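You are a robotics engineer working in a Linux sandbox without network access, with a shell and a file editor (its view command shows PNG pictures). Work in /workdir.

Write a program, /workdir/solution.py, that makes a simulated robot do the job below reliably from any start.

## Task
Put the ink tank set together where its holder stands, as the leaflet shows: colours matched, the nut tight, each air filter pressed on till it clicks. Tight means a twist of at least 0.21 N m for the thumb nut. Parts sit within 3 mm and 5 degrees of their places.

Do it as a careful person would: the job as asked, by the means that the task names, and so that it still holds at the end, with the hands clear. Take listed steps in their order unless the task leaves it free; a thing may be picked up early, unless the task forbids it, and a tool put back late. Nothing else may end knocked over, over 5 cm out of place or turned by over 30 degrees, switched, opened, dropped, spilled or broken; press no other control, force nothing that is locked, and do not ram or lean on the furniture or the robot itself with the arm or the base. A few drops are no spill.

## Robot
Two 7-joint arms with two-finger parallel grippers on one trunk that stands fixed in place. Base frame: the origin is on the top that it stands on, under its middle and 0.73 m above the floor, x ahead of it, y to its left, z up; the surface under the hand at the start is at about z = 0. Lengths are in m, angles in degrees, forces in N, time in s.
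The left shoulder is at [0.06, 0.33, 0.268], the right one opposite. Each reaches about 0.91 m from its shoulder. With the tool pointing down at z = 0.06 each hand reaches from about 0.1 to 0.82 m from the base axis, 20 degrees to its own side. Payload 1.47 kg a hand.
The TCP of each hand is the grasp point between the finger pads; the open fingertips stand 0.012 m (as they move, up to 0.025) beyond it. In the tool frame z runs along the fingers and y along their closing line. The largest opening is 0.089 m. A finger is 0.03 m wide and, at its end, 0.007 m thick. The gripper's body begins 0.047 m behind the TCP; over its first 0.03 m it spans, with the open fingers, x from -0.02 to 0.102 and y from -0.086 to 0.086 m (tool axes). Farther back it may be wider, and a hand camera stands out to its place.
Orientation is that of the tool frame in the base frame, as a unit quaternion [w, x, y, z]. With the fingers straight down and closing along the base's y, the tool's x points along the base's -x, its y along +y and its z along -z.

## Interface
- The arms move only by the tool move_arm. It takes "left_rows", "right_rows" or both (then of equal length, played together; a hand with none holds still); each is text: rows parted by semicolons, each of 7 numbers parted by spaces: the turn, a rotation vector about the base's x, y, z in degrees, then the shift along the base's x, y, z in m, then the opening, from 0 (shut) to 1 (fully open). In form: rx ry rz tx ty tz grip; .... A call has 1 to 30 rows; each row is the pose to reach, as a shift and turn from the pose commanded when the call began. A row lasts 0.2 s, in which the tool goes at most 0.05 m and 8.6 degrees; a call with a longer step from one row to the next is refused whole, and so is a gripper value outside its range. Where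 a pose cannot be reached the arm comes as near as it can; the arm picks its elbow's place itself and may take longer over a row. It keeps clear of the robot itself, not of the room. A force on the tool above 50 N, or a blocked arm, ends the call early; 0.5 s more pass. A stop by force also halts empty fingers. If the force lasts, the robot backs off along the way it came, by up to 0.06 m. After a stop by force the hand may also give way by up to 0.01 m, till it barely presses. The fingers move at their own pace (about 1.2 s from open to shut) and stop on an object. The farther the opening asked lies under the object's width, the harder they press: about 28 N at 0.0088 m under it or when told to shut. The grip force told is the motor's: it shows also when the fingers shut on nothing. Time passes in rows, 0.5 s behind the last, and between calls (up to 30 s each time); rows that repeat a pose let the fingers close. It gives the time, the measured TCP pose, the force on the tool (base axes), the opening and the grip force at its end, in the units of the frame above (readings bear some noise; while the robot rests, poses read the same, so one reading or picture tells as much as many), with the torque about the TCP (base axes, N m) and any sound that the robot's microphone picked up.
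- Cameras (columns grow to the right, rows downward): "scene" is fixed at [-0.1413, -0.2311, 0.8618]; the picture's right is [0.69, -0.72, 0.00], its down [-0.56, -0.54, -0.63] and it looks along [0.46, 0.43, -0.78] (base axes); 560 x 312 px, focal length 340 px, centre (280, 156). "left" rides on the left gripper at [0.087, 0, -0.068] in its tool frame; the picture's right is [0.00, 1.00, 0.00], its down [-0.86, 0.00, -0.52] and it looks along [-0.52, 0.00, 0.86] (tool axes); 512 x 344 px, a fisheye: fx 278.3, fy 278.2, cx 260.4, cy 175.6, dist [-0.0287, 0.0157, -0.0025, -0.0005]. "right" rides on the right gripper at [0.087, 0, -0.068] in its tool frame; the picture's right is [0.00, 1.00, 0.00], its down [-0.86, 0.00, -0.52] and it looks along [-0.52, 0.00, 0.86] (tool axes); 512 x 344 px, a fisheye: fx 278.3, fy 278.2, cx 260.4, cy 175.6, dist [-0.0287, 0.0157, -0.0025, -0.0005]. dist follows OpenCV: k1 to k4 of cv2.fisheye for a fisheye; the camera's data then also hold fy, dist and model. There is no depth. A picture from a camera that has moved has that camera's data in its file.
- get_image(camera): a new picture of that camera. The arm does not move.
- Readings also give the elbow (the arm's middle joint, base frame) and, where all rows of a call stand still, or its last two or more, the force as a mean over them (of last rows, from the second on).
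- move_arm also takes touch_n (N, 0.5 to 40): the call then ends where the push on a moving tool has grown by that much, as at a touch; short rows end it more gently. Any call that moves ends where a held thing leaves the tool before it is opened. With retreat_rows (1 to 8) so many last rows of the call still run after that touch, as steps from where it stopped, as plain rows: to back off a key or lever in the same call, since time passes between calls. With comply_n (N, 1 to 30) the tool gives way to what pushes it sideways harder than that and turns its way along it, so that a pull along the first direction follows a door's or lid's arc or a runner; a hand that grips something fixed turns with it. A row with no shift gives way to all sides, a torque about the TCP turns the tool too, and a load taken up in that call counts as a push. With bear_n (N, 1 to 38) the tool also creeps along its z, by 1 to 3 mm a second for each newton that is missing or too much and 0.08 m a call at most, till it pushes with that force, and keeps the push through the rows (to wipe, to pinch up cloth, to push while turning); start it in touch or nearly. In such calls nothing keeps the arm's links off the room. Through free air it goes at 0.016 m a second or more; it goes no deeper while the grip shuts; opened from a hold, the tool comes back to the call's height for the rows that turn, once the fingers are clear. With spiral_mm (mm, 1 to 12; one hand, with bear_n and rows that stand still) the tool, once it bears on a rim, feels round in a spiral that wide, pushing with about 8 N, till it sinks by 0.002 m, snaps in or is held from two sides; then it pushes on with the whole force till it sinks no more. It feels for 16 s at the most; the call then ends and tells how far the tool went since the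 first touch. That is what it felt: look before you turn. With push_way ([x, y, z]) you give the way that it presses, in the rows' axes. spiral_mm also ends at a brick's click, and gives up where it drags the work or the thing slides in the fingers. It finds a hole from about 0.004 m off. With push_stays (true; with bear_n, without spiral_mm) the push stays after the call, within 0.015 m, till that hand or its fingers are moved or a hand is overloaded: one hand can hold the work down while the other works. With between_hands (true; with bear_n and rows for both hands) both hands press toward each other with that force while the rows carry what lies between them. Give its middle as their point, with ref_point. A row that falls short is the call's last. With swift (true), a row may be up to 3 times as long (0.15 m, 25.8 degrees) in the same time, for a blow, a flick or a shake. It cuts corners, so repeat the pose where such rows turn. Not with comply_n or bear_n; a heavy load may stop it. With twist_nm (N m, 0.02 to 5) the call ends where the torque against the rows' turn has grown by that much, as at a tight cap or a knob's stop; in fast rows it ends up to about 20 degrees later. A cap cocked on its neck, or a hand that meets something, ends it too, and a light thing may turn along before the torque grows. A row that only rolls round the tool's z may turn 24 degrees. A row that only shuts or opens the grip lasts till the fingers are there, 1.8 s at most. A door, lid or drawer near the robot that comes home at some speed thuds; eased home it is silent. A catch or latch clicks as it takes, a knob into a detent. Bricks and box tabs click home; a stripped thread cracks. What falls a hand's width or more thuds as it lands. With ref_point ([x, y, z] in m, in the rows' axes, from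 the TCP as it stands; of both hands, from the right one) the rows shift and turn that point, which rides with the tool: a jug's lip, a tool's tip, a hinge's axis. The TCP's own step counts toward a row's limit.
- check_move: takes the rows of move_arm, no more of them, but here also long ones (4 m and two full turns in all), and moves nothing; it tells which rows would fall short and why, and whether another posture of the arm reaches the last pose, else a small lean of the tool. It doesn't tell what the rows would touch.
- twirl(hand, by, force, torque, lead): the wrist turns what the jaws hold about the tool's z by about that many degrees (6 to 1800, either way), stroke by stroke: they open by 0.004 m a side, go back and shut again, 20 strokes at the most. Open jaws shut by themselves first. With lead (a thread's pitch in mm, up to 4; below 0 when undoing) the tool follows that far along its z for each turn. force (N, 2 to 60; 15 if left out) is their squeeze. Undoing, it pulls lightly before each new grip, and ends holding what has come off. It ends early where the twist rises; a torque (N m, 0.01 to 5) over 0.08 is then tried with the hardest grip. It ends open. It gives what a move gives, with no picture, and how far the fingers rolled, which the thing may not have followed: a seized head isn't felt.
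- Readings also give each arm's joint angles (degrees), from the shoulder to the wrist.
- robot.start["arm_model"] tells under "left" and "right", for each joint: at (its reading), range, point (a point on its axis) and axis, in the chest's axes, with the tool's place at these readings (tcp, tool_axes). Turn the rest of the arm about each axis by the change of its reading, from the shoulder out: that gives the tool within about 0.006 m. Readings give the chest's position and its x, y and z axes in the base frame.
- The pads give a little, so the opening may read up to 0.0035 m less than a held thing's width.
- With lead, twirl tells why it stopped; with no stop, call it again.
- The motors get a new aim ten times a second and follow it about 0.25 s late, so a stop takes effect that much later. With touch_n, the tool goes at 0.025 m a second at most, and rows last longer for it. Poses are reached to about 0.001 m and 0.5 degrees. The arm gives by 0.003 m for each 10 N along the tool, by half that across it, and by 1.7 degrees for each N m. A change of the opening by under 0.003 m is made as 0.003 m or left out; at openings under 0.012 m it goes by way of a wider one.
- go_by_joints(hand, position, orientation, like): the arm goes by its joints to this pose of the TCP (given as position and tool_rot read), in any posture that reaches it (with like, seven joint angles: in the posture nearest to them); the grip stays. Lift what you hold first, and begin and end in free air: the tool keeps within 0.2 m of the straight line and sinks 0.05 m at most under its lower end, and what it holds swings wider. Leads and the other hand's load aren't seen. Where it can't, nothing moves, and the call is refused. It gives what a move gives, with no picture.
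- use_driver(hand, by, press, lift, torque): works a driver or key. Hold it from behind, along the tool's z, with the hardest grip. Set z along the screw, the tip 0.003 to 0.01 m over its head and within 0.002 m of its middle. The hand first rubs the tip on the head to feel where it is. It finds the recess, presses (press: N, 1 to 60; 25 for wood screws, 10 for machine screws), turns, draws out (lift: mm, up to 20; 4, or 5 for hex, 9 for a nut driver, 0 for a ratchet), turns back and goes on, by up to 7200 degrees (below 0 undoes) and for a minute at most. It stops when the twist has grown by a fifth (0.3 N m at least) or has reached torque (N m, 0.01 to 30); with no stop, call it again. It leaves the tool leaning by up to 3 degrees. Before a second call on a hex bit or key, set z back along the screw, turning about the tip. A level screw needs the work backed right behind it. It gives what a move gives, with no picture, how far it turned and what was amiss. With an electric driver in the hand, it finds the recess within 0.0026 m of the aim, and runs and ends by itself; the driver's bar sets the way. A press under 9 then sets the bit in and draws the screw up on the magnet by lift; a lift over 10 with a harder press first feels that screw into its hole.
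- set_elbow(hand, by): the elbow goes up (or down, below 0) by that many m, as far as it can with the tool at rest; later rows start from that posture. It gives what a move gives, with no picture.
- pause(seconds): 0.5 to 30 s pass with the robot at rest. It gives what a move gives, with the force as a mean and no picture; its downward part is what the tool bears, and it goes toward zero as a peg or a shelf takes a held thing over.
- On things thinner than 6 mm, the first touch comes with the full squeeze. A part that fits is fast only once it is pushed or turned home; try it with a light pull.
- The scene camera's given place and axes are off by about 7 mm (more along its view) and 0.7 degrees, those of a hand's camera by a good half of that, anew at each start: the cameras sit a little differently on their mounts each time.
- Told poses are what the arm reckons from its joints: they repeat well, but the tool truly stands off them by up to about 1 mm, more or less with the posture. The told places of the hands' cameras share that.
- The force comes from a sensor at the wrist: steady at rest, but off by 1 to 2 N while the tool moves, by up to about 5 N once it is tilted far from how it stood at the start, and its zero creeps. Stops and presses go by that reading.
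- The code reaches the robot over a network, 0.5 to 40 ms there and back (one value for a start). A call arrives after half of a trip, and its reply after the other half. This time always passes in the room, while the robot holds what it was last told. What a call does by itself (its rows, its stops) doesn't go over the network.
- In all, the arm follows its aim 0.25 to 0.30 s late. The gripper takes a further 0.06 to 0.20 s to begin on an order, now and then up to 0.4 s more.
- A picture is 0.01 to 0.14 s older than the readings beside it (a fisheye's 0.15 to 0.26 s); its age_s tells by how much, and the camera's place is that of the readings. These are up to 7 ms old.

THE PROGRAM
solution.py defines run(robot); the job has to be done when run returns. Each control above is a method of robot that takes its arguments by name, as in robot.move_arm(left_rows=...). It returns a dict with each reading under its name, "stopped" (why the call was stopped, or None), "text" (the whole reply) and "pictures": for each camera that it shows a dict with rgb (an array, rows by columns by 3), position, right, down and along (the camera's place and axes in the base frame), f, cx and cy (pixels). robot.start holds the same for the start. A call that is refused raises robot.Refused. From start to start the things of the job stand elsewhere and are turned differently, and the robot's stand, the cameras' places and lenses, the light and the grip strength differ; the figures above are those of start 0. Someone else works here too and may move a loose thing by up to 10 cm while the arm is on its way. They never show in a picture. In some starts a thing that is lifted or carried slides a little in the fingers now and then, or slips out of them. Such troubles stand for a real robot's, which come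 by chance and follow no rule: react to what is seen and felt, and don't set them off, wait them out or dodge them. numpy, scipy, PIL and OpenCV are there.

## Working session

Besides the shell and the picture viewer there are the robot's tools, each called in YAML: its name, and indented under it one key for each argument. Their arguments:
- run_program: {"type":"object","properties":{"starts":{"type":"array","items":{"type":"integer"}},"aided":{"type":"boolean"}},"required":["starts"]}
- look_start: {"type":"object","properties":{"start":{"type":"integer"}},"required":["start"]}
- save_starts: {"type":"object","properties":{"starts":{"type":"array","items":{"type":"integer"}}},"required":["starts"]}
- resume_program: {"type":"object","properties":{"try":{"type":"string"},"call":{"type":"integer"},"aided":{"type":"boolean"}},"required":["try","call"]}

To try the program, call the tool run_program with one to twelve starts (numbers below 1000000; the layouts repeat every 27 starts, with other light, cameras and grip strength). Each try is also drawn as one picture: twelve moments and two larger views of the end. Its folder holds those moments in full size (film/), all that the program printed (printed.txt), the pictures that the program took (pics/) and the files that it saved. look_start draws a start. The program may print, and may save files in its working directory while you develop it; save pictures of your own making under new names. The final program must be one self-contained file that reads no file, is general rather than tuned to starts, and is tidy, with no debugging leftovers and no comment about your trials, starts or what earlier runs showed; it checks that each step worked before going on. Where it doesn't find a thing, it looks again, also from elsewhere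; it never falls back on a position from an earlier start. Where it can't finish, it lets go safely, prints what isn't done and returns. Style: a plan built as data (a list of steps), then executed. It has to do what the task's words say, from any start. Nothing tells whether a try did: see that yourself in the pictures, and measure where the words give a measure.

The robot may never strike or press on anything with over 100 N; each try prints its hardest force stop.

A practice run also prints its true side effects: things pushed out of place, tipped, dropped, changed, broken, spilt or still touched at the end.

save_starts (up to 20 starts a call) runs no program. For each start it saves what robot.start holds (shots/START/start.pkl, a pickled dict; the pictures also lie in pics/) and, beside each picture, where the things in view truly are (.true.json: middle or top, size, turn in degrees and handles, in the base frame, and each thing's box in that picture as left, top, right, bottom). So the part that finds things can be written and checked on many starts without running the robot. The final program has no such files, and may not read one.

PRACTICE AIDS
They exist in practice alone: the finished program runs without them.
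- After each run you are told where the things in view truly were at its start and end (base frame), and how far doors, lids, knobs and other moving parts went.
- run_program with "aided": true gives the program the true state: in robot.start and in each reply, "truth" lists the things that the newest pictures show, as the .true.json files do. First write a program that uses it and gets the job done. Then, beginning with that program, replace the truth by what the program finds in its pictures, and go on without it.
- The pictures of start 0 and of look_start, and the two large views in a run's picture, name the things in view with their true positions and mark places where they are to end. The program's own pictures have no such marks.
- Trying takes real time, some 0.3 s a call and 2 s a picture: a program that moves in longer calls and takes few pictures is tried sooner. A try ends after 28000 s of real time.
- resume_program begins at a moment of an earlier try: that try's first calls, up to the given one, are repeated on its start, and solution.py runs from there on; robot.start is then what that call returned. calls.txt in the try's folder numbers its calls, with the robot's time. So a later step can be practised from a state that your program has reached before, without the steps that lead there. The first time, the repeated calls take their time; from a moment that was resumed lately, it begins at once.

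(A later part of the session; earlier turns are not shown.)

View /tmp/a.png

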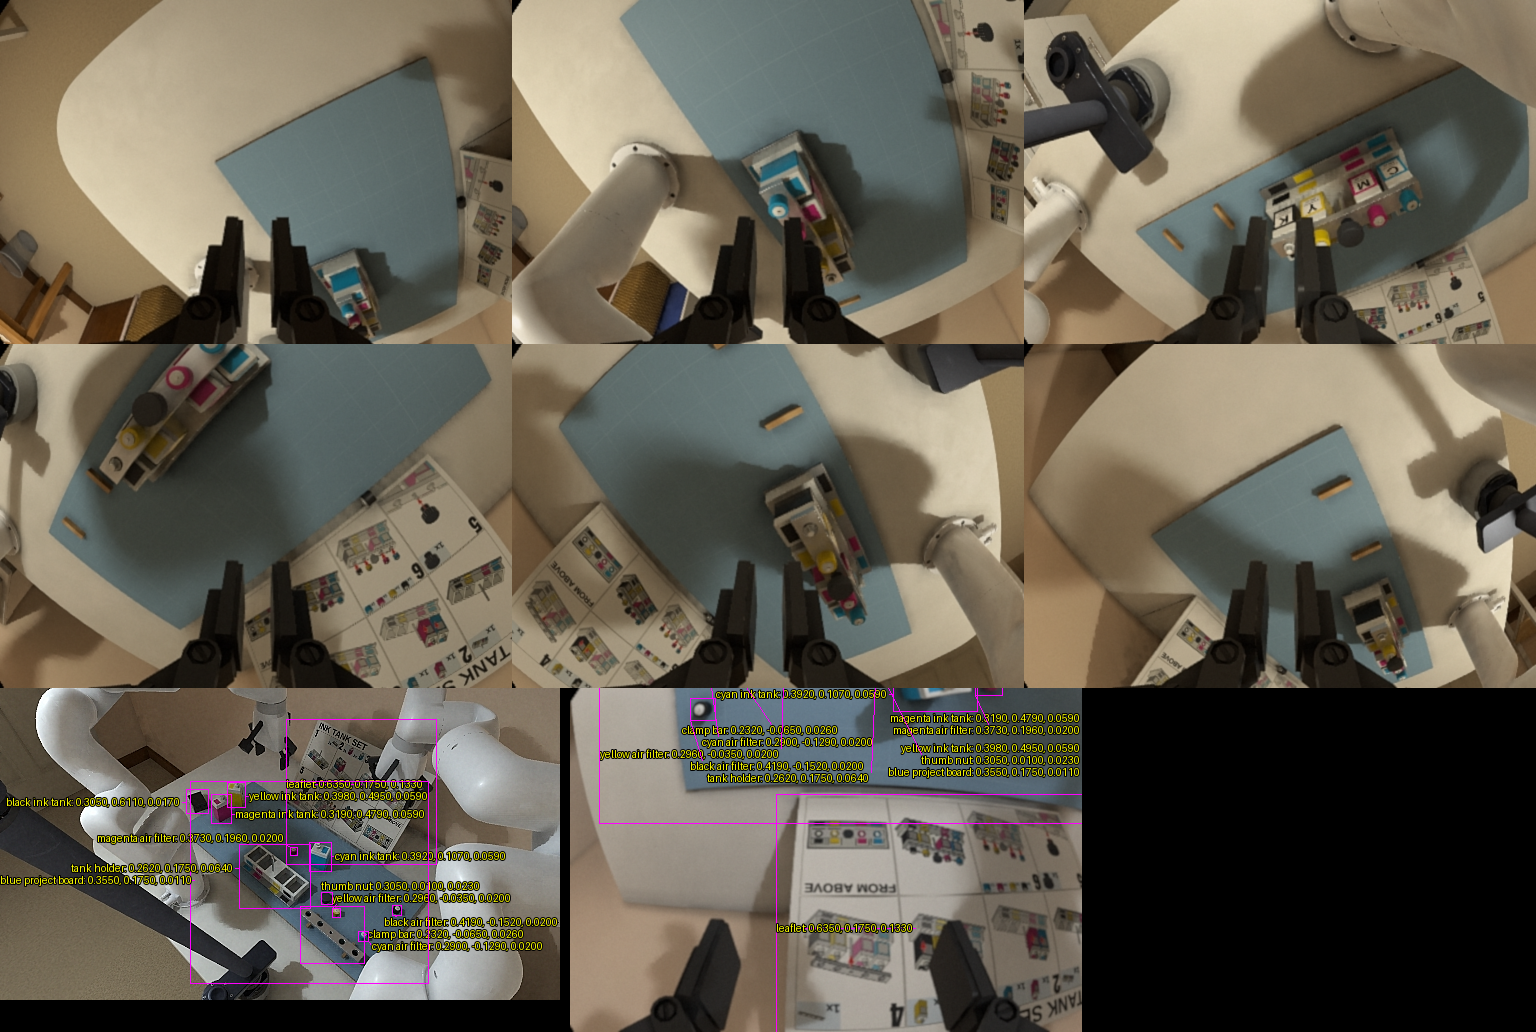

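```bash
cd /workdir; wc -l dev/p*.py dev/tail.py; ls runs | tail -15
```

```text
   63 dev/p0_head.py
   84 dev/p1_kin.py
  142 dev/p2_shapes.py
   56 dev/p3_parts.py
  267 dev/p4_vision.py
  278 dev/p5_find.py
  287 dev/p6_plan.py
   21 dev/p7_things.py
  210 dev/p8_arm.py
  478 dev/p9_job.py
    9 dev/pv.py
   86 dev/tail.py
 1981 total
013_start41
013_start42
013_start43
013_start44
014_start0
015_start28
015_start32
015_start38
015_start44
015_start45
015_start46
015_start47
015_start49
015_start50
015_start51
```

```bash
cd /workdir/dev; cat p0_head.py p1_kin.py p2_shapes.py p3_parts.py
```

```text
import math
from dataclasses import dataclass
from itertools import permutations, product

import cv2
import numpy as np
from scipy.spatial.transform import Rotation

# ---------------------------------------------------------------- poses

X, Y, Z = np.eye(3)


def unit(v):
    v = np.asarray(v, float)
    return v / (np.linalg.norm(v, axis=-1, keepdims=True) + 1e-12)


def turn(axis, degrees):
    return Rotation.from_rotvec(unit(axis) * math.radians(degrees)).as_matrix()


def pose(rot=np.eye(3), at=(0, 0, 0)):
    out = np.eye(4)
    out[:3, :3], out[:3, 3] = rot, at
    return out


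def shift(x=0.0, y=0.0, z=0.0):
    return pose(at=(x, y, z))


def inv(t):
    return np.linalg.inv(t)


def apply(t, points):
    return np.asarray(points, float) @ t[:3, :3].T + t[:3, 3]


def nudge(v):
    """The pose of a shift (m) followed by a rotation vector (rad)."""
    return pose(Rotation.from_rotvec(v[3:]).as_matrix(), v[:3])


def gap(a, b):
    """Distance (m) and angle (degrees) between two poses."""
    angle = Rotation.from_matrix(a[:3, :3].T @ b[:3, :3]).magnitude()
    return np.linalg.norm(a[:3, 3] - b[:3, 3]), math.degrees(angle)


def heading(v):
    return math.degrees(math.atan2(v[1], v[0]))


def tilt_of(t):
    return math.degrees(math.acos(np.clip(t[2, 2], -1, 1)))


def tool_down(at, side, lean=0.0):
    """Fingers down, the camera on the side with that heading; lean swings the tips toward that side."""
    return pose(turn(Z, side) @ turn(Y, -lean) @ np.diag([1.0, -1.0, -1.0]), at)


# ---------------------------------------------------------------- kinematics

class Chain:
    """One arm's joints. The elbow is kept up, and rolled aside only where it would fold too far."""

    FREE = [0, 1, 3, 4, 5, 6]
    MARGINS = np.array([4, 4, 4, 0.3, 4, 4, 4])

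    def __init__(self, start, hand):
        model = start["arm_model"][hand]
        chest = pose(np.array(start["chest axes"]).T, start["chest position"])
        self.at = np.array(model["at"])
        self.low, self.high = np.array(model["range"]).T
        self.points = apply(chest, model["point"])
        self.axes = unit(np.array(model["axis"]) @ chest[:3, :3].T)
        rot = Rotation.from_matrix(np.array(model["tool_axes"]).T).as_matrix()
        self.tool = chest @ pose(rot, model["tcp"])
        self.shoulder = self.points[0]
        self.cross = np.array([np.cross(np.eye(3), a) for a in self.axes])

    def forward(self, q):
        """For rows of joint angles: tool poses, and points and directions of the joints' axes."""
        angle = np.radians(np.atleast_2d(q) - self.at)
        rot = np.tile(np.eye(3), (len(angle), 1, 1))
        off = np.zeros((len(angle), 3))
        points, axes = [], []
        for j, k in enumerate(self.cross):
            point = rot @ self.points[j] + off
            points.append(point)
            axes.append(rot @ self.axes[j])
            a = angle[:, j, None, None]
            rot = rot @ (np.eye(3) + np.sin(a) * k + (1 - np.cos(a)) * (k @ k))
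            off = point - rot @ self.points[j]
        tool = np.tile(np.eye(4), (len(angle), 1, 1))
        tool[:, :3, :3] = rot @ self.tool[:3, :3]
        tool[:, :3, 3] = rot @ self.tool[:3, 3] + off
        return tool, np.stack(points, 1), np.stack(axes, 1)

    def guess(self, targets):
        wrist = targets[:, :3, 3] - 0.25 * targets[:, :3, 2] - self.shoulder
        q = np.tile([0.0, -10.0, 0.0, 115.0, 0.0, 75.0, 0.0], (len(targets), 1))
        q[:, 0] = np.degrees(np.arctan2(wrist[:, 1], wrist[:, 0])) * np.sign(self.axes[0, 2])
        tool, _, axes = self.forward(q)
        have, want = tool[:, :3, 1], targets[:, :3, 1]
        q[:, 6] = np.degrees(np.arctan2((np.cross(have, want) * axes[:, 6]).sum(1), (have * want).sum(1)))
        return q

    def converge(self, targets, q):
        """Move rows of joint angles to tool poses; tell which got there."""
        error = np.zeros(len(q))
        busy = np.arange(len(q))
        for _ in range(40):
            tool, points, axes = self.forward(q[busy])
            spin = Rotation.from_matrix(targets[busy, :3, :3] @ tool[:, :3, :3].transpose(0, 2, 1)).as_rotvec()
            miss = np.hstack([targets[busy, :3, 3] - tool[:, :3, 3], 0.3 * spin])
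            error[busy] = np.linalg.norm(miss, axis=1)
            jac = np.concatenate([np.cross(axes, tool[:, None, :3, 3] - points), 0.3 * axes], 2)[:, self.FREE]
            normal = jac @ jac.transpose(0, 2, 1) + (1e-5 + 0.1 * error[busy, None, None] ** 2) * np.eye(6)
            step = np.degrees(np.linalg.solve(normal, jac @ miss[..., None])[..., 0])
            step /= np.maximum(1, np.abs(step).max(1, keepdims=True) / 25)
            q[np.ix_(busy, self.FREE)] += step
            busy = busy[error[busy] > 1e-5]
            if not len(busy):
                break
        return q, error < 2e-4

    def play(self, q):
        """How far the joints are from the ends of their usable ranges."""
        return (np.minimum(q - self.low, self.high - q) - self.MARGINS).min(-1)

    def inverse(self, targets, seed=None):
        """Joint angles for tool poses, and whether each is reached inside the joints' ranges."""
        targets = np.reshape(targets, (-1, 4, 4))
        q, there = self.converge(targets, self.guess(targets) if seed is None else seed * [1, 1, 0, 1, 1, 1, 1])
        for roll in 20, 35, 50:
            beyond = q[:, 3] - self.high[3] + self.MARGINS[3]
            folded = np.flatnonzero(there & (beyond > 0) & (beyond < 5))
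            if len(folded):
                q[folded, 2] = roll * np.where(q[folded, 0] > 0, 1, -1)
                q[folded], there[folded] = self.converge(targets[folded], q[folded])
        if seed is None:
            q[:, 6] = (q[:, 6] + 180) % 360 - 180
        return q, there & (self.play(q) > 0)

# ---------------------------------------------------------------- shapes

NONE, CYAN, MAGENTA, YELLOW, BLACK, WHITE, HOLLOW, METAL, PATCH, BOARD, HIDDEN = range(11)
INKS = {"cyan": CYAN, "magenta": MAGENTA, "yellow": YELLOW, "black": BLACK}
FILM = 1e-4


@dataclass
class Solid:
    """A box, or a cylinder along z, between two corners."""
    low: np.ndarray
    high: np.ndarray
    paint: int
    round: bool = False

    def __post_init__(self):
        self.low, self.high = np.array(self.low, float), np.array(self.high, float)
        self.middle, self.half = (self.low + self.high) / 2, (self.high - self.low) / 2

    def enter(self, origin, way):
        """How far each ray goes till it enters (inf where it misses); coordinates come first."""
        near, far = 0.0, np.inf
        for k in [2] if self.round else range(3):
            a, b = (self.low[k] - origin[k]) / way[k], (self.high[k] - origin[k]) / way[k]
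            near, far = np.maximum(near, np.minimum(a, b)), np.minimum(far, np.maximum(a, b))
        if self.round:
            x, y = origin[0] - self.middle[0], origin[1] - self.middle[1]
            a, b = way[0] ** 2 + way[1] ** 2, x * way[0] + y * way[1]
            root = np.sqrt(np.maximum(b * b - a * (x * x + y * y - self.half[0] ** 2), 0))
            near, far = np.maximum(near, (-b - root) / a), np.minimum(far, (root - b) / a)
        return np.where(near < far, near, np.inf)

    def distance(self, points):
        d = np.abs(points - self.middle)
        if self.round:
            d = np.stack([np.hypot(d[..., 0], d[..., 1]) - self.half[0], d[..., 2] - self.half[2]], -1)
        else:
            d = d - self.half
        return np.linalg.norm(np.maximum(d, 0), axis=-1) + np.minimum(d.max(-1), 0)

    def shifted(self, by):
        return Solid(self.low + by, self.high + by, self.paint, self.round)

    def lowest(self, up):
        across = math.hypot(*up[:2]) * self.half[0] if self.round else np.abs(up[:2]) @ self.half[:2]
        return up @ self.middle - abs(up[2]) * self.half[2] - across

    def edges(self, eye, spacing):
        """Points and tangents along the edges, and along a cylinder's outline as seen from eye."""
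        def spread(length, least=2):
            n = max(least, int(length / spacing + 0.37))
            return (2 * np.arange(n) + 1) / n - 1

        def ends(k):
            return (-1, 1) if self.half[k] > 2 * FILM else (0,)

        points, tangents = [], []

        def line(at, k):
            if self.half[k] > 2 * FILM:
                along = spread(2 * self.half[k])[:, None] * np.eye(3)[k]
                points.append(at + along * max(self.half[k] - 0.001, self.half[k] / 2))
                tangents.append(np.tile(np.eye(3)[k], (len(along), 1)))

        if self.round:
            radius = self.half[0]
            a = np.pi * spread(2 * np.pi * radius, 12)
            ring = np.stack([np.cos(a), np.sin(a), 0 * a], 1)
            for end in ends(2):
                points.append(self.middle + radius * ring + end * self.half[2] * Z)
                tangents.append(np.cross(Z, ring))
            dx, dy = (eye - self.middle)[:2]
            swing = math.acos(min(1.0, radius / max(math.hypot(dx, dy), 1e-6)))
            for a in math.atan2(dy, dx) + np.array([-swing, swing]):
                line(self.middle + radius * np.array([math.cos(a), math.sin(a), 0]), 2)
        else:
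            for k, i, j in ((0, 1, 2), (1, 2, 0), (2, 0, 1)):
                for u in ends(i):
                    for v in ends(j):
                        line(self.middle + self.half * (u * np.eye(3)[i] + v * np.eye(3)[j]), k)
        return np.vstack(points), np.vstack(tangents)


def box(xs, ys, zs, paint):
    low, high = np.sort([xs, ys, zs], axis=1).T
    return Solid(low, high, paint)


def rod(x, y, diameter, zs, paint):
    r = diameter / 2
    return Solid((x - r, y - r, zs[0]), (x + r, y + r, zs[1]), paint, True)


def around(middle, width):
    return middle - width / 2, middle + width / 2


class Shape:
    """Painted solids in a thing's own frame; those as thin as a film are marks on the others."""

    def __init__(self, solids, spacing=0.003):
        self.solids, self.spacing = solids, spacing
        self.bulk = [s for s in solids if s.half.min() > 2 * FILM]
        self.low = np.min([s.low for s in solids], 0)
        self.high = np.max([s.high for s in solids], 0)
        self.middle = (self.low + self.high) / 2
        self.radius = np.linalg.norm(self.high - self.low) / 2

    def cast(self, origin, way):
        """The paint that each ray meets first, and how far away."""
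        origin, way = np.moveaxis(origin, -1, 0), np.moveaxis(way, -1, 0)
        way = np.where(np.abs(way) < 1e-7, np.float32(1e-7), way)
        depth = np.full(way.shape[1:], np.inf, way.dtype)
        paint = np.zeros(way.shape[1:], int)
        for solid in self.solids:
            far = solid.enter(origin, way)
            paint[far < depth] = solid.paint
            depth = np.minimum(depth, far)
        return paint, depth

    def distance(self, points):
        return np.min([s.distance(points) for s in self.bulk], 0)

    def edges(self, eye):
        points, tangents = zip(*(s.edges(eye, self.spacing) for s in self.solids))
        return np.vstack(points), np.vstack(tangents)


def finger_reach(opening):
    """How far the fingertips stand beyond the TCP: the linkage swings them out as it shuts."""
    return math.sqrt(0.055 ** 2 - (opening / 2 - 0.009) ** 2) - 0.030


def finger_shape(opening):
    tip, half = finger_reach(opening), opening / 2
    solids = []
    for s in (-1, 1):
        solids.append(box((-0.0175, 0.0175), (s * (half - 0.001), s * (half + 0.012)), (tip - 0.05, tip + 0.002), HIDDEN))
        solids.append(box((-0.02, 0.02), (s * half, s * (half + 0.045)), (tip - 0.1, tip - 0.032), HIDDEN))
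    return Shape(solids + [box((-0.03, 0.03), (-0.06, 0.06), (-0.12, -0.045), HIDDEN)])


# ---------------------------------------------------------------- the set's parts

BOARD_TOP = 0.009
POCKETS = (0.078, 0.036, -0.036, -0.078)  # along the holder, from its stud
POCKET_FLOOR, HOLDER_TOP, STUD_TOP = 0.008, 0.036, 0.1105
SPIGOT = 0.010  # ahead of a tank's middle
LID_TOP, COLLAR_TOP, NIPPLE_TOP = 0.080, 0.091, 0.100
BAR_THICK, BLOCK_HEIGHT, FILTER_HEIGHT = 0.010, 0.012, 0.021
PITCH = 0.001
NUT_TORQUE, NUT_TEST = 0.3, 0.25  # what the nut is tightened with, and what it then has to stand


def holder_shape(inks=(PATCH,) * 4):
    """Its origin is under the stud; x points from the coloured patches to the back."""
    solids = [box((-0.023, 0.043), around(0, 0.2062), (POCKET_FLOOR, HOLDER_TOP), WHITE),
              box((-0.0416, 0.046), around(0, 0.212), (0, POCKET_FLOOR), METAL),
              rod(0, 0, 0.007, (HOLDER_TOP, STUD_TOP), HIDDEN)]
    for y in POCKETS:
        solids.append(box(around(SPIGOT, 0.0513), around(y, 0.0353), around(HOLDER_TOP, FILM), HOLLOW))
    for y, ink in zip(POCKETS, inks):
        solids.append(box(around(-0.033, 0.0117), around(y, 0.0277), around(POCKET_FLOOR, FILM), ink))
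        solids.append(box(around(-0.023, FILM), around(y, 0.0279), (0.0143, 0.0299), ink))
    return Shape(solids, 0.005)


def tank_shape(ink):
    xs, ys = around(0, 0.0493), around(0, 0.0332)
    return Shape([box(xs, ys, (0, 0.0648), ink), box(xs, ys, (0.0648, LID_TOP), WHITE),
                  rod(-SPIGOT, 0, 0.014, (LID_TOP, COLLAR_TOP), WHITE),
                  rod(-SPIGOT, 0, 0.007, (COLLAR_TOP, NIPPLE_TOP), WHITE),
                  box((0.0042, 0.0199), around(0, 0.0237), around(LID_TOP, FILM), ink),
                  box(around(xs[0], FILM), around(0, 0.0265), (0.0297, 0.0620), WHITE)])


def bar_shape():
    """Its polished sides mirror what is round it, so only the top face is painted."""
    top = around(BAR_THICK, 2 * FILM)
    return Shape([box(around(0, 0.0279), around(0, 0.1937), (0, BAR_THICK - FILM), NONE),
                  box(around(0, 0.028), around(0, 0.1938), around(BAR_THICK, FILM), METAL),
                  rod(0, 0, 0.0075, top, HOLLOW)] + [rod(0, y, 0.016, top, HOLLOW) for y in POCKETS])


def blocks_shape():
    """The two blocks that the bar lies on, in its frame."""
    return Shape([box(around(0, 0.05), around(y, 0.018), (-BLOCK_HEIGHT, -FILM), HIDDEN) for y in (-0.057, 0.057)])


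def nut_shape():
    return Shape([rod(0, 0, 0.0296, (0.0148, 0.027), BLACK), rod(0, 0, 0.0159, (0, 0.0148), BLACK)], 0.002)


def filter_shape(ink):
    return Shape([rod(0, 0, 0.0204, (0, 0.0164), ink), rod(0, 0, 0.0129, (0.0164, 0.0181), WHITE),
                  rod(0, 0, 0.0038, (0.0181, FILTER_HEIGHT), WHITE)], 0.002)
```

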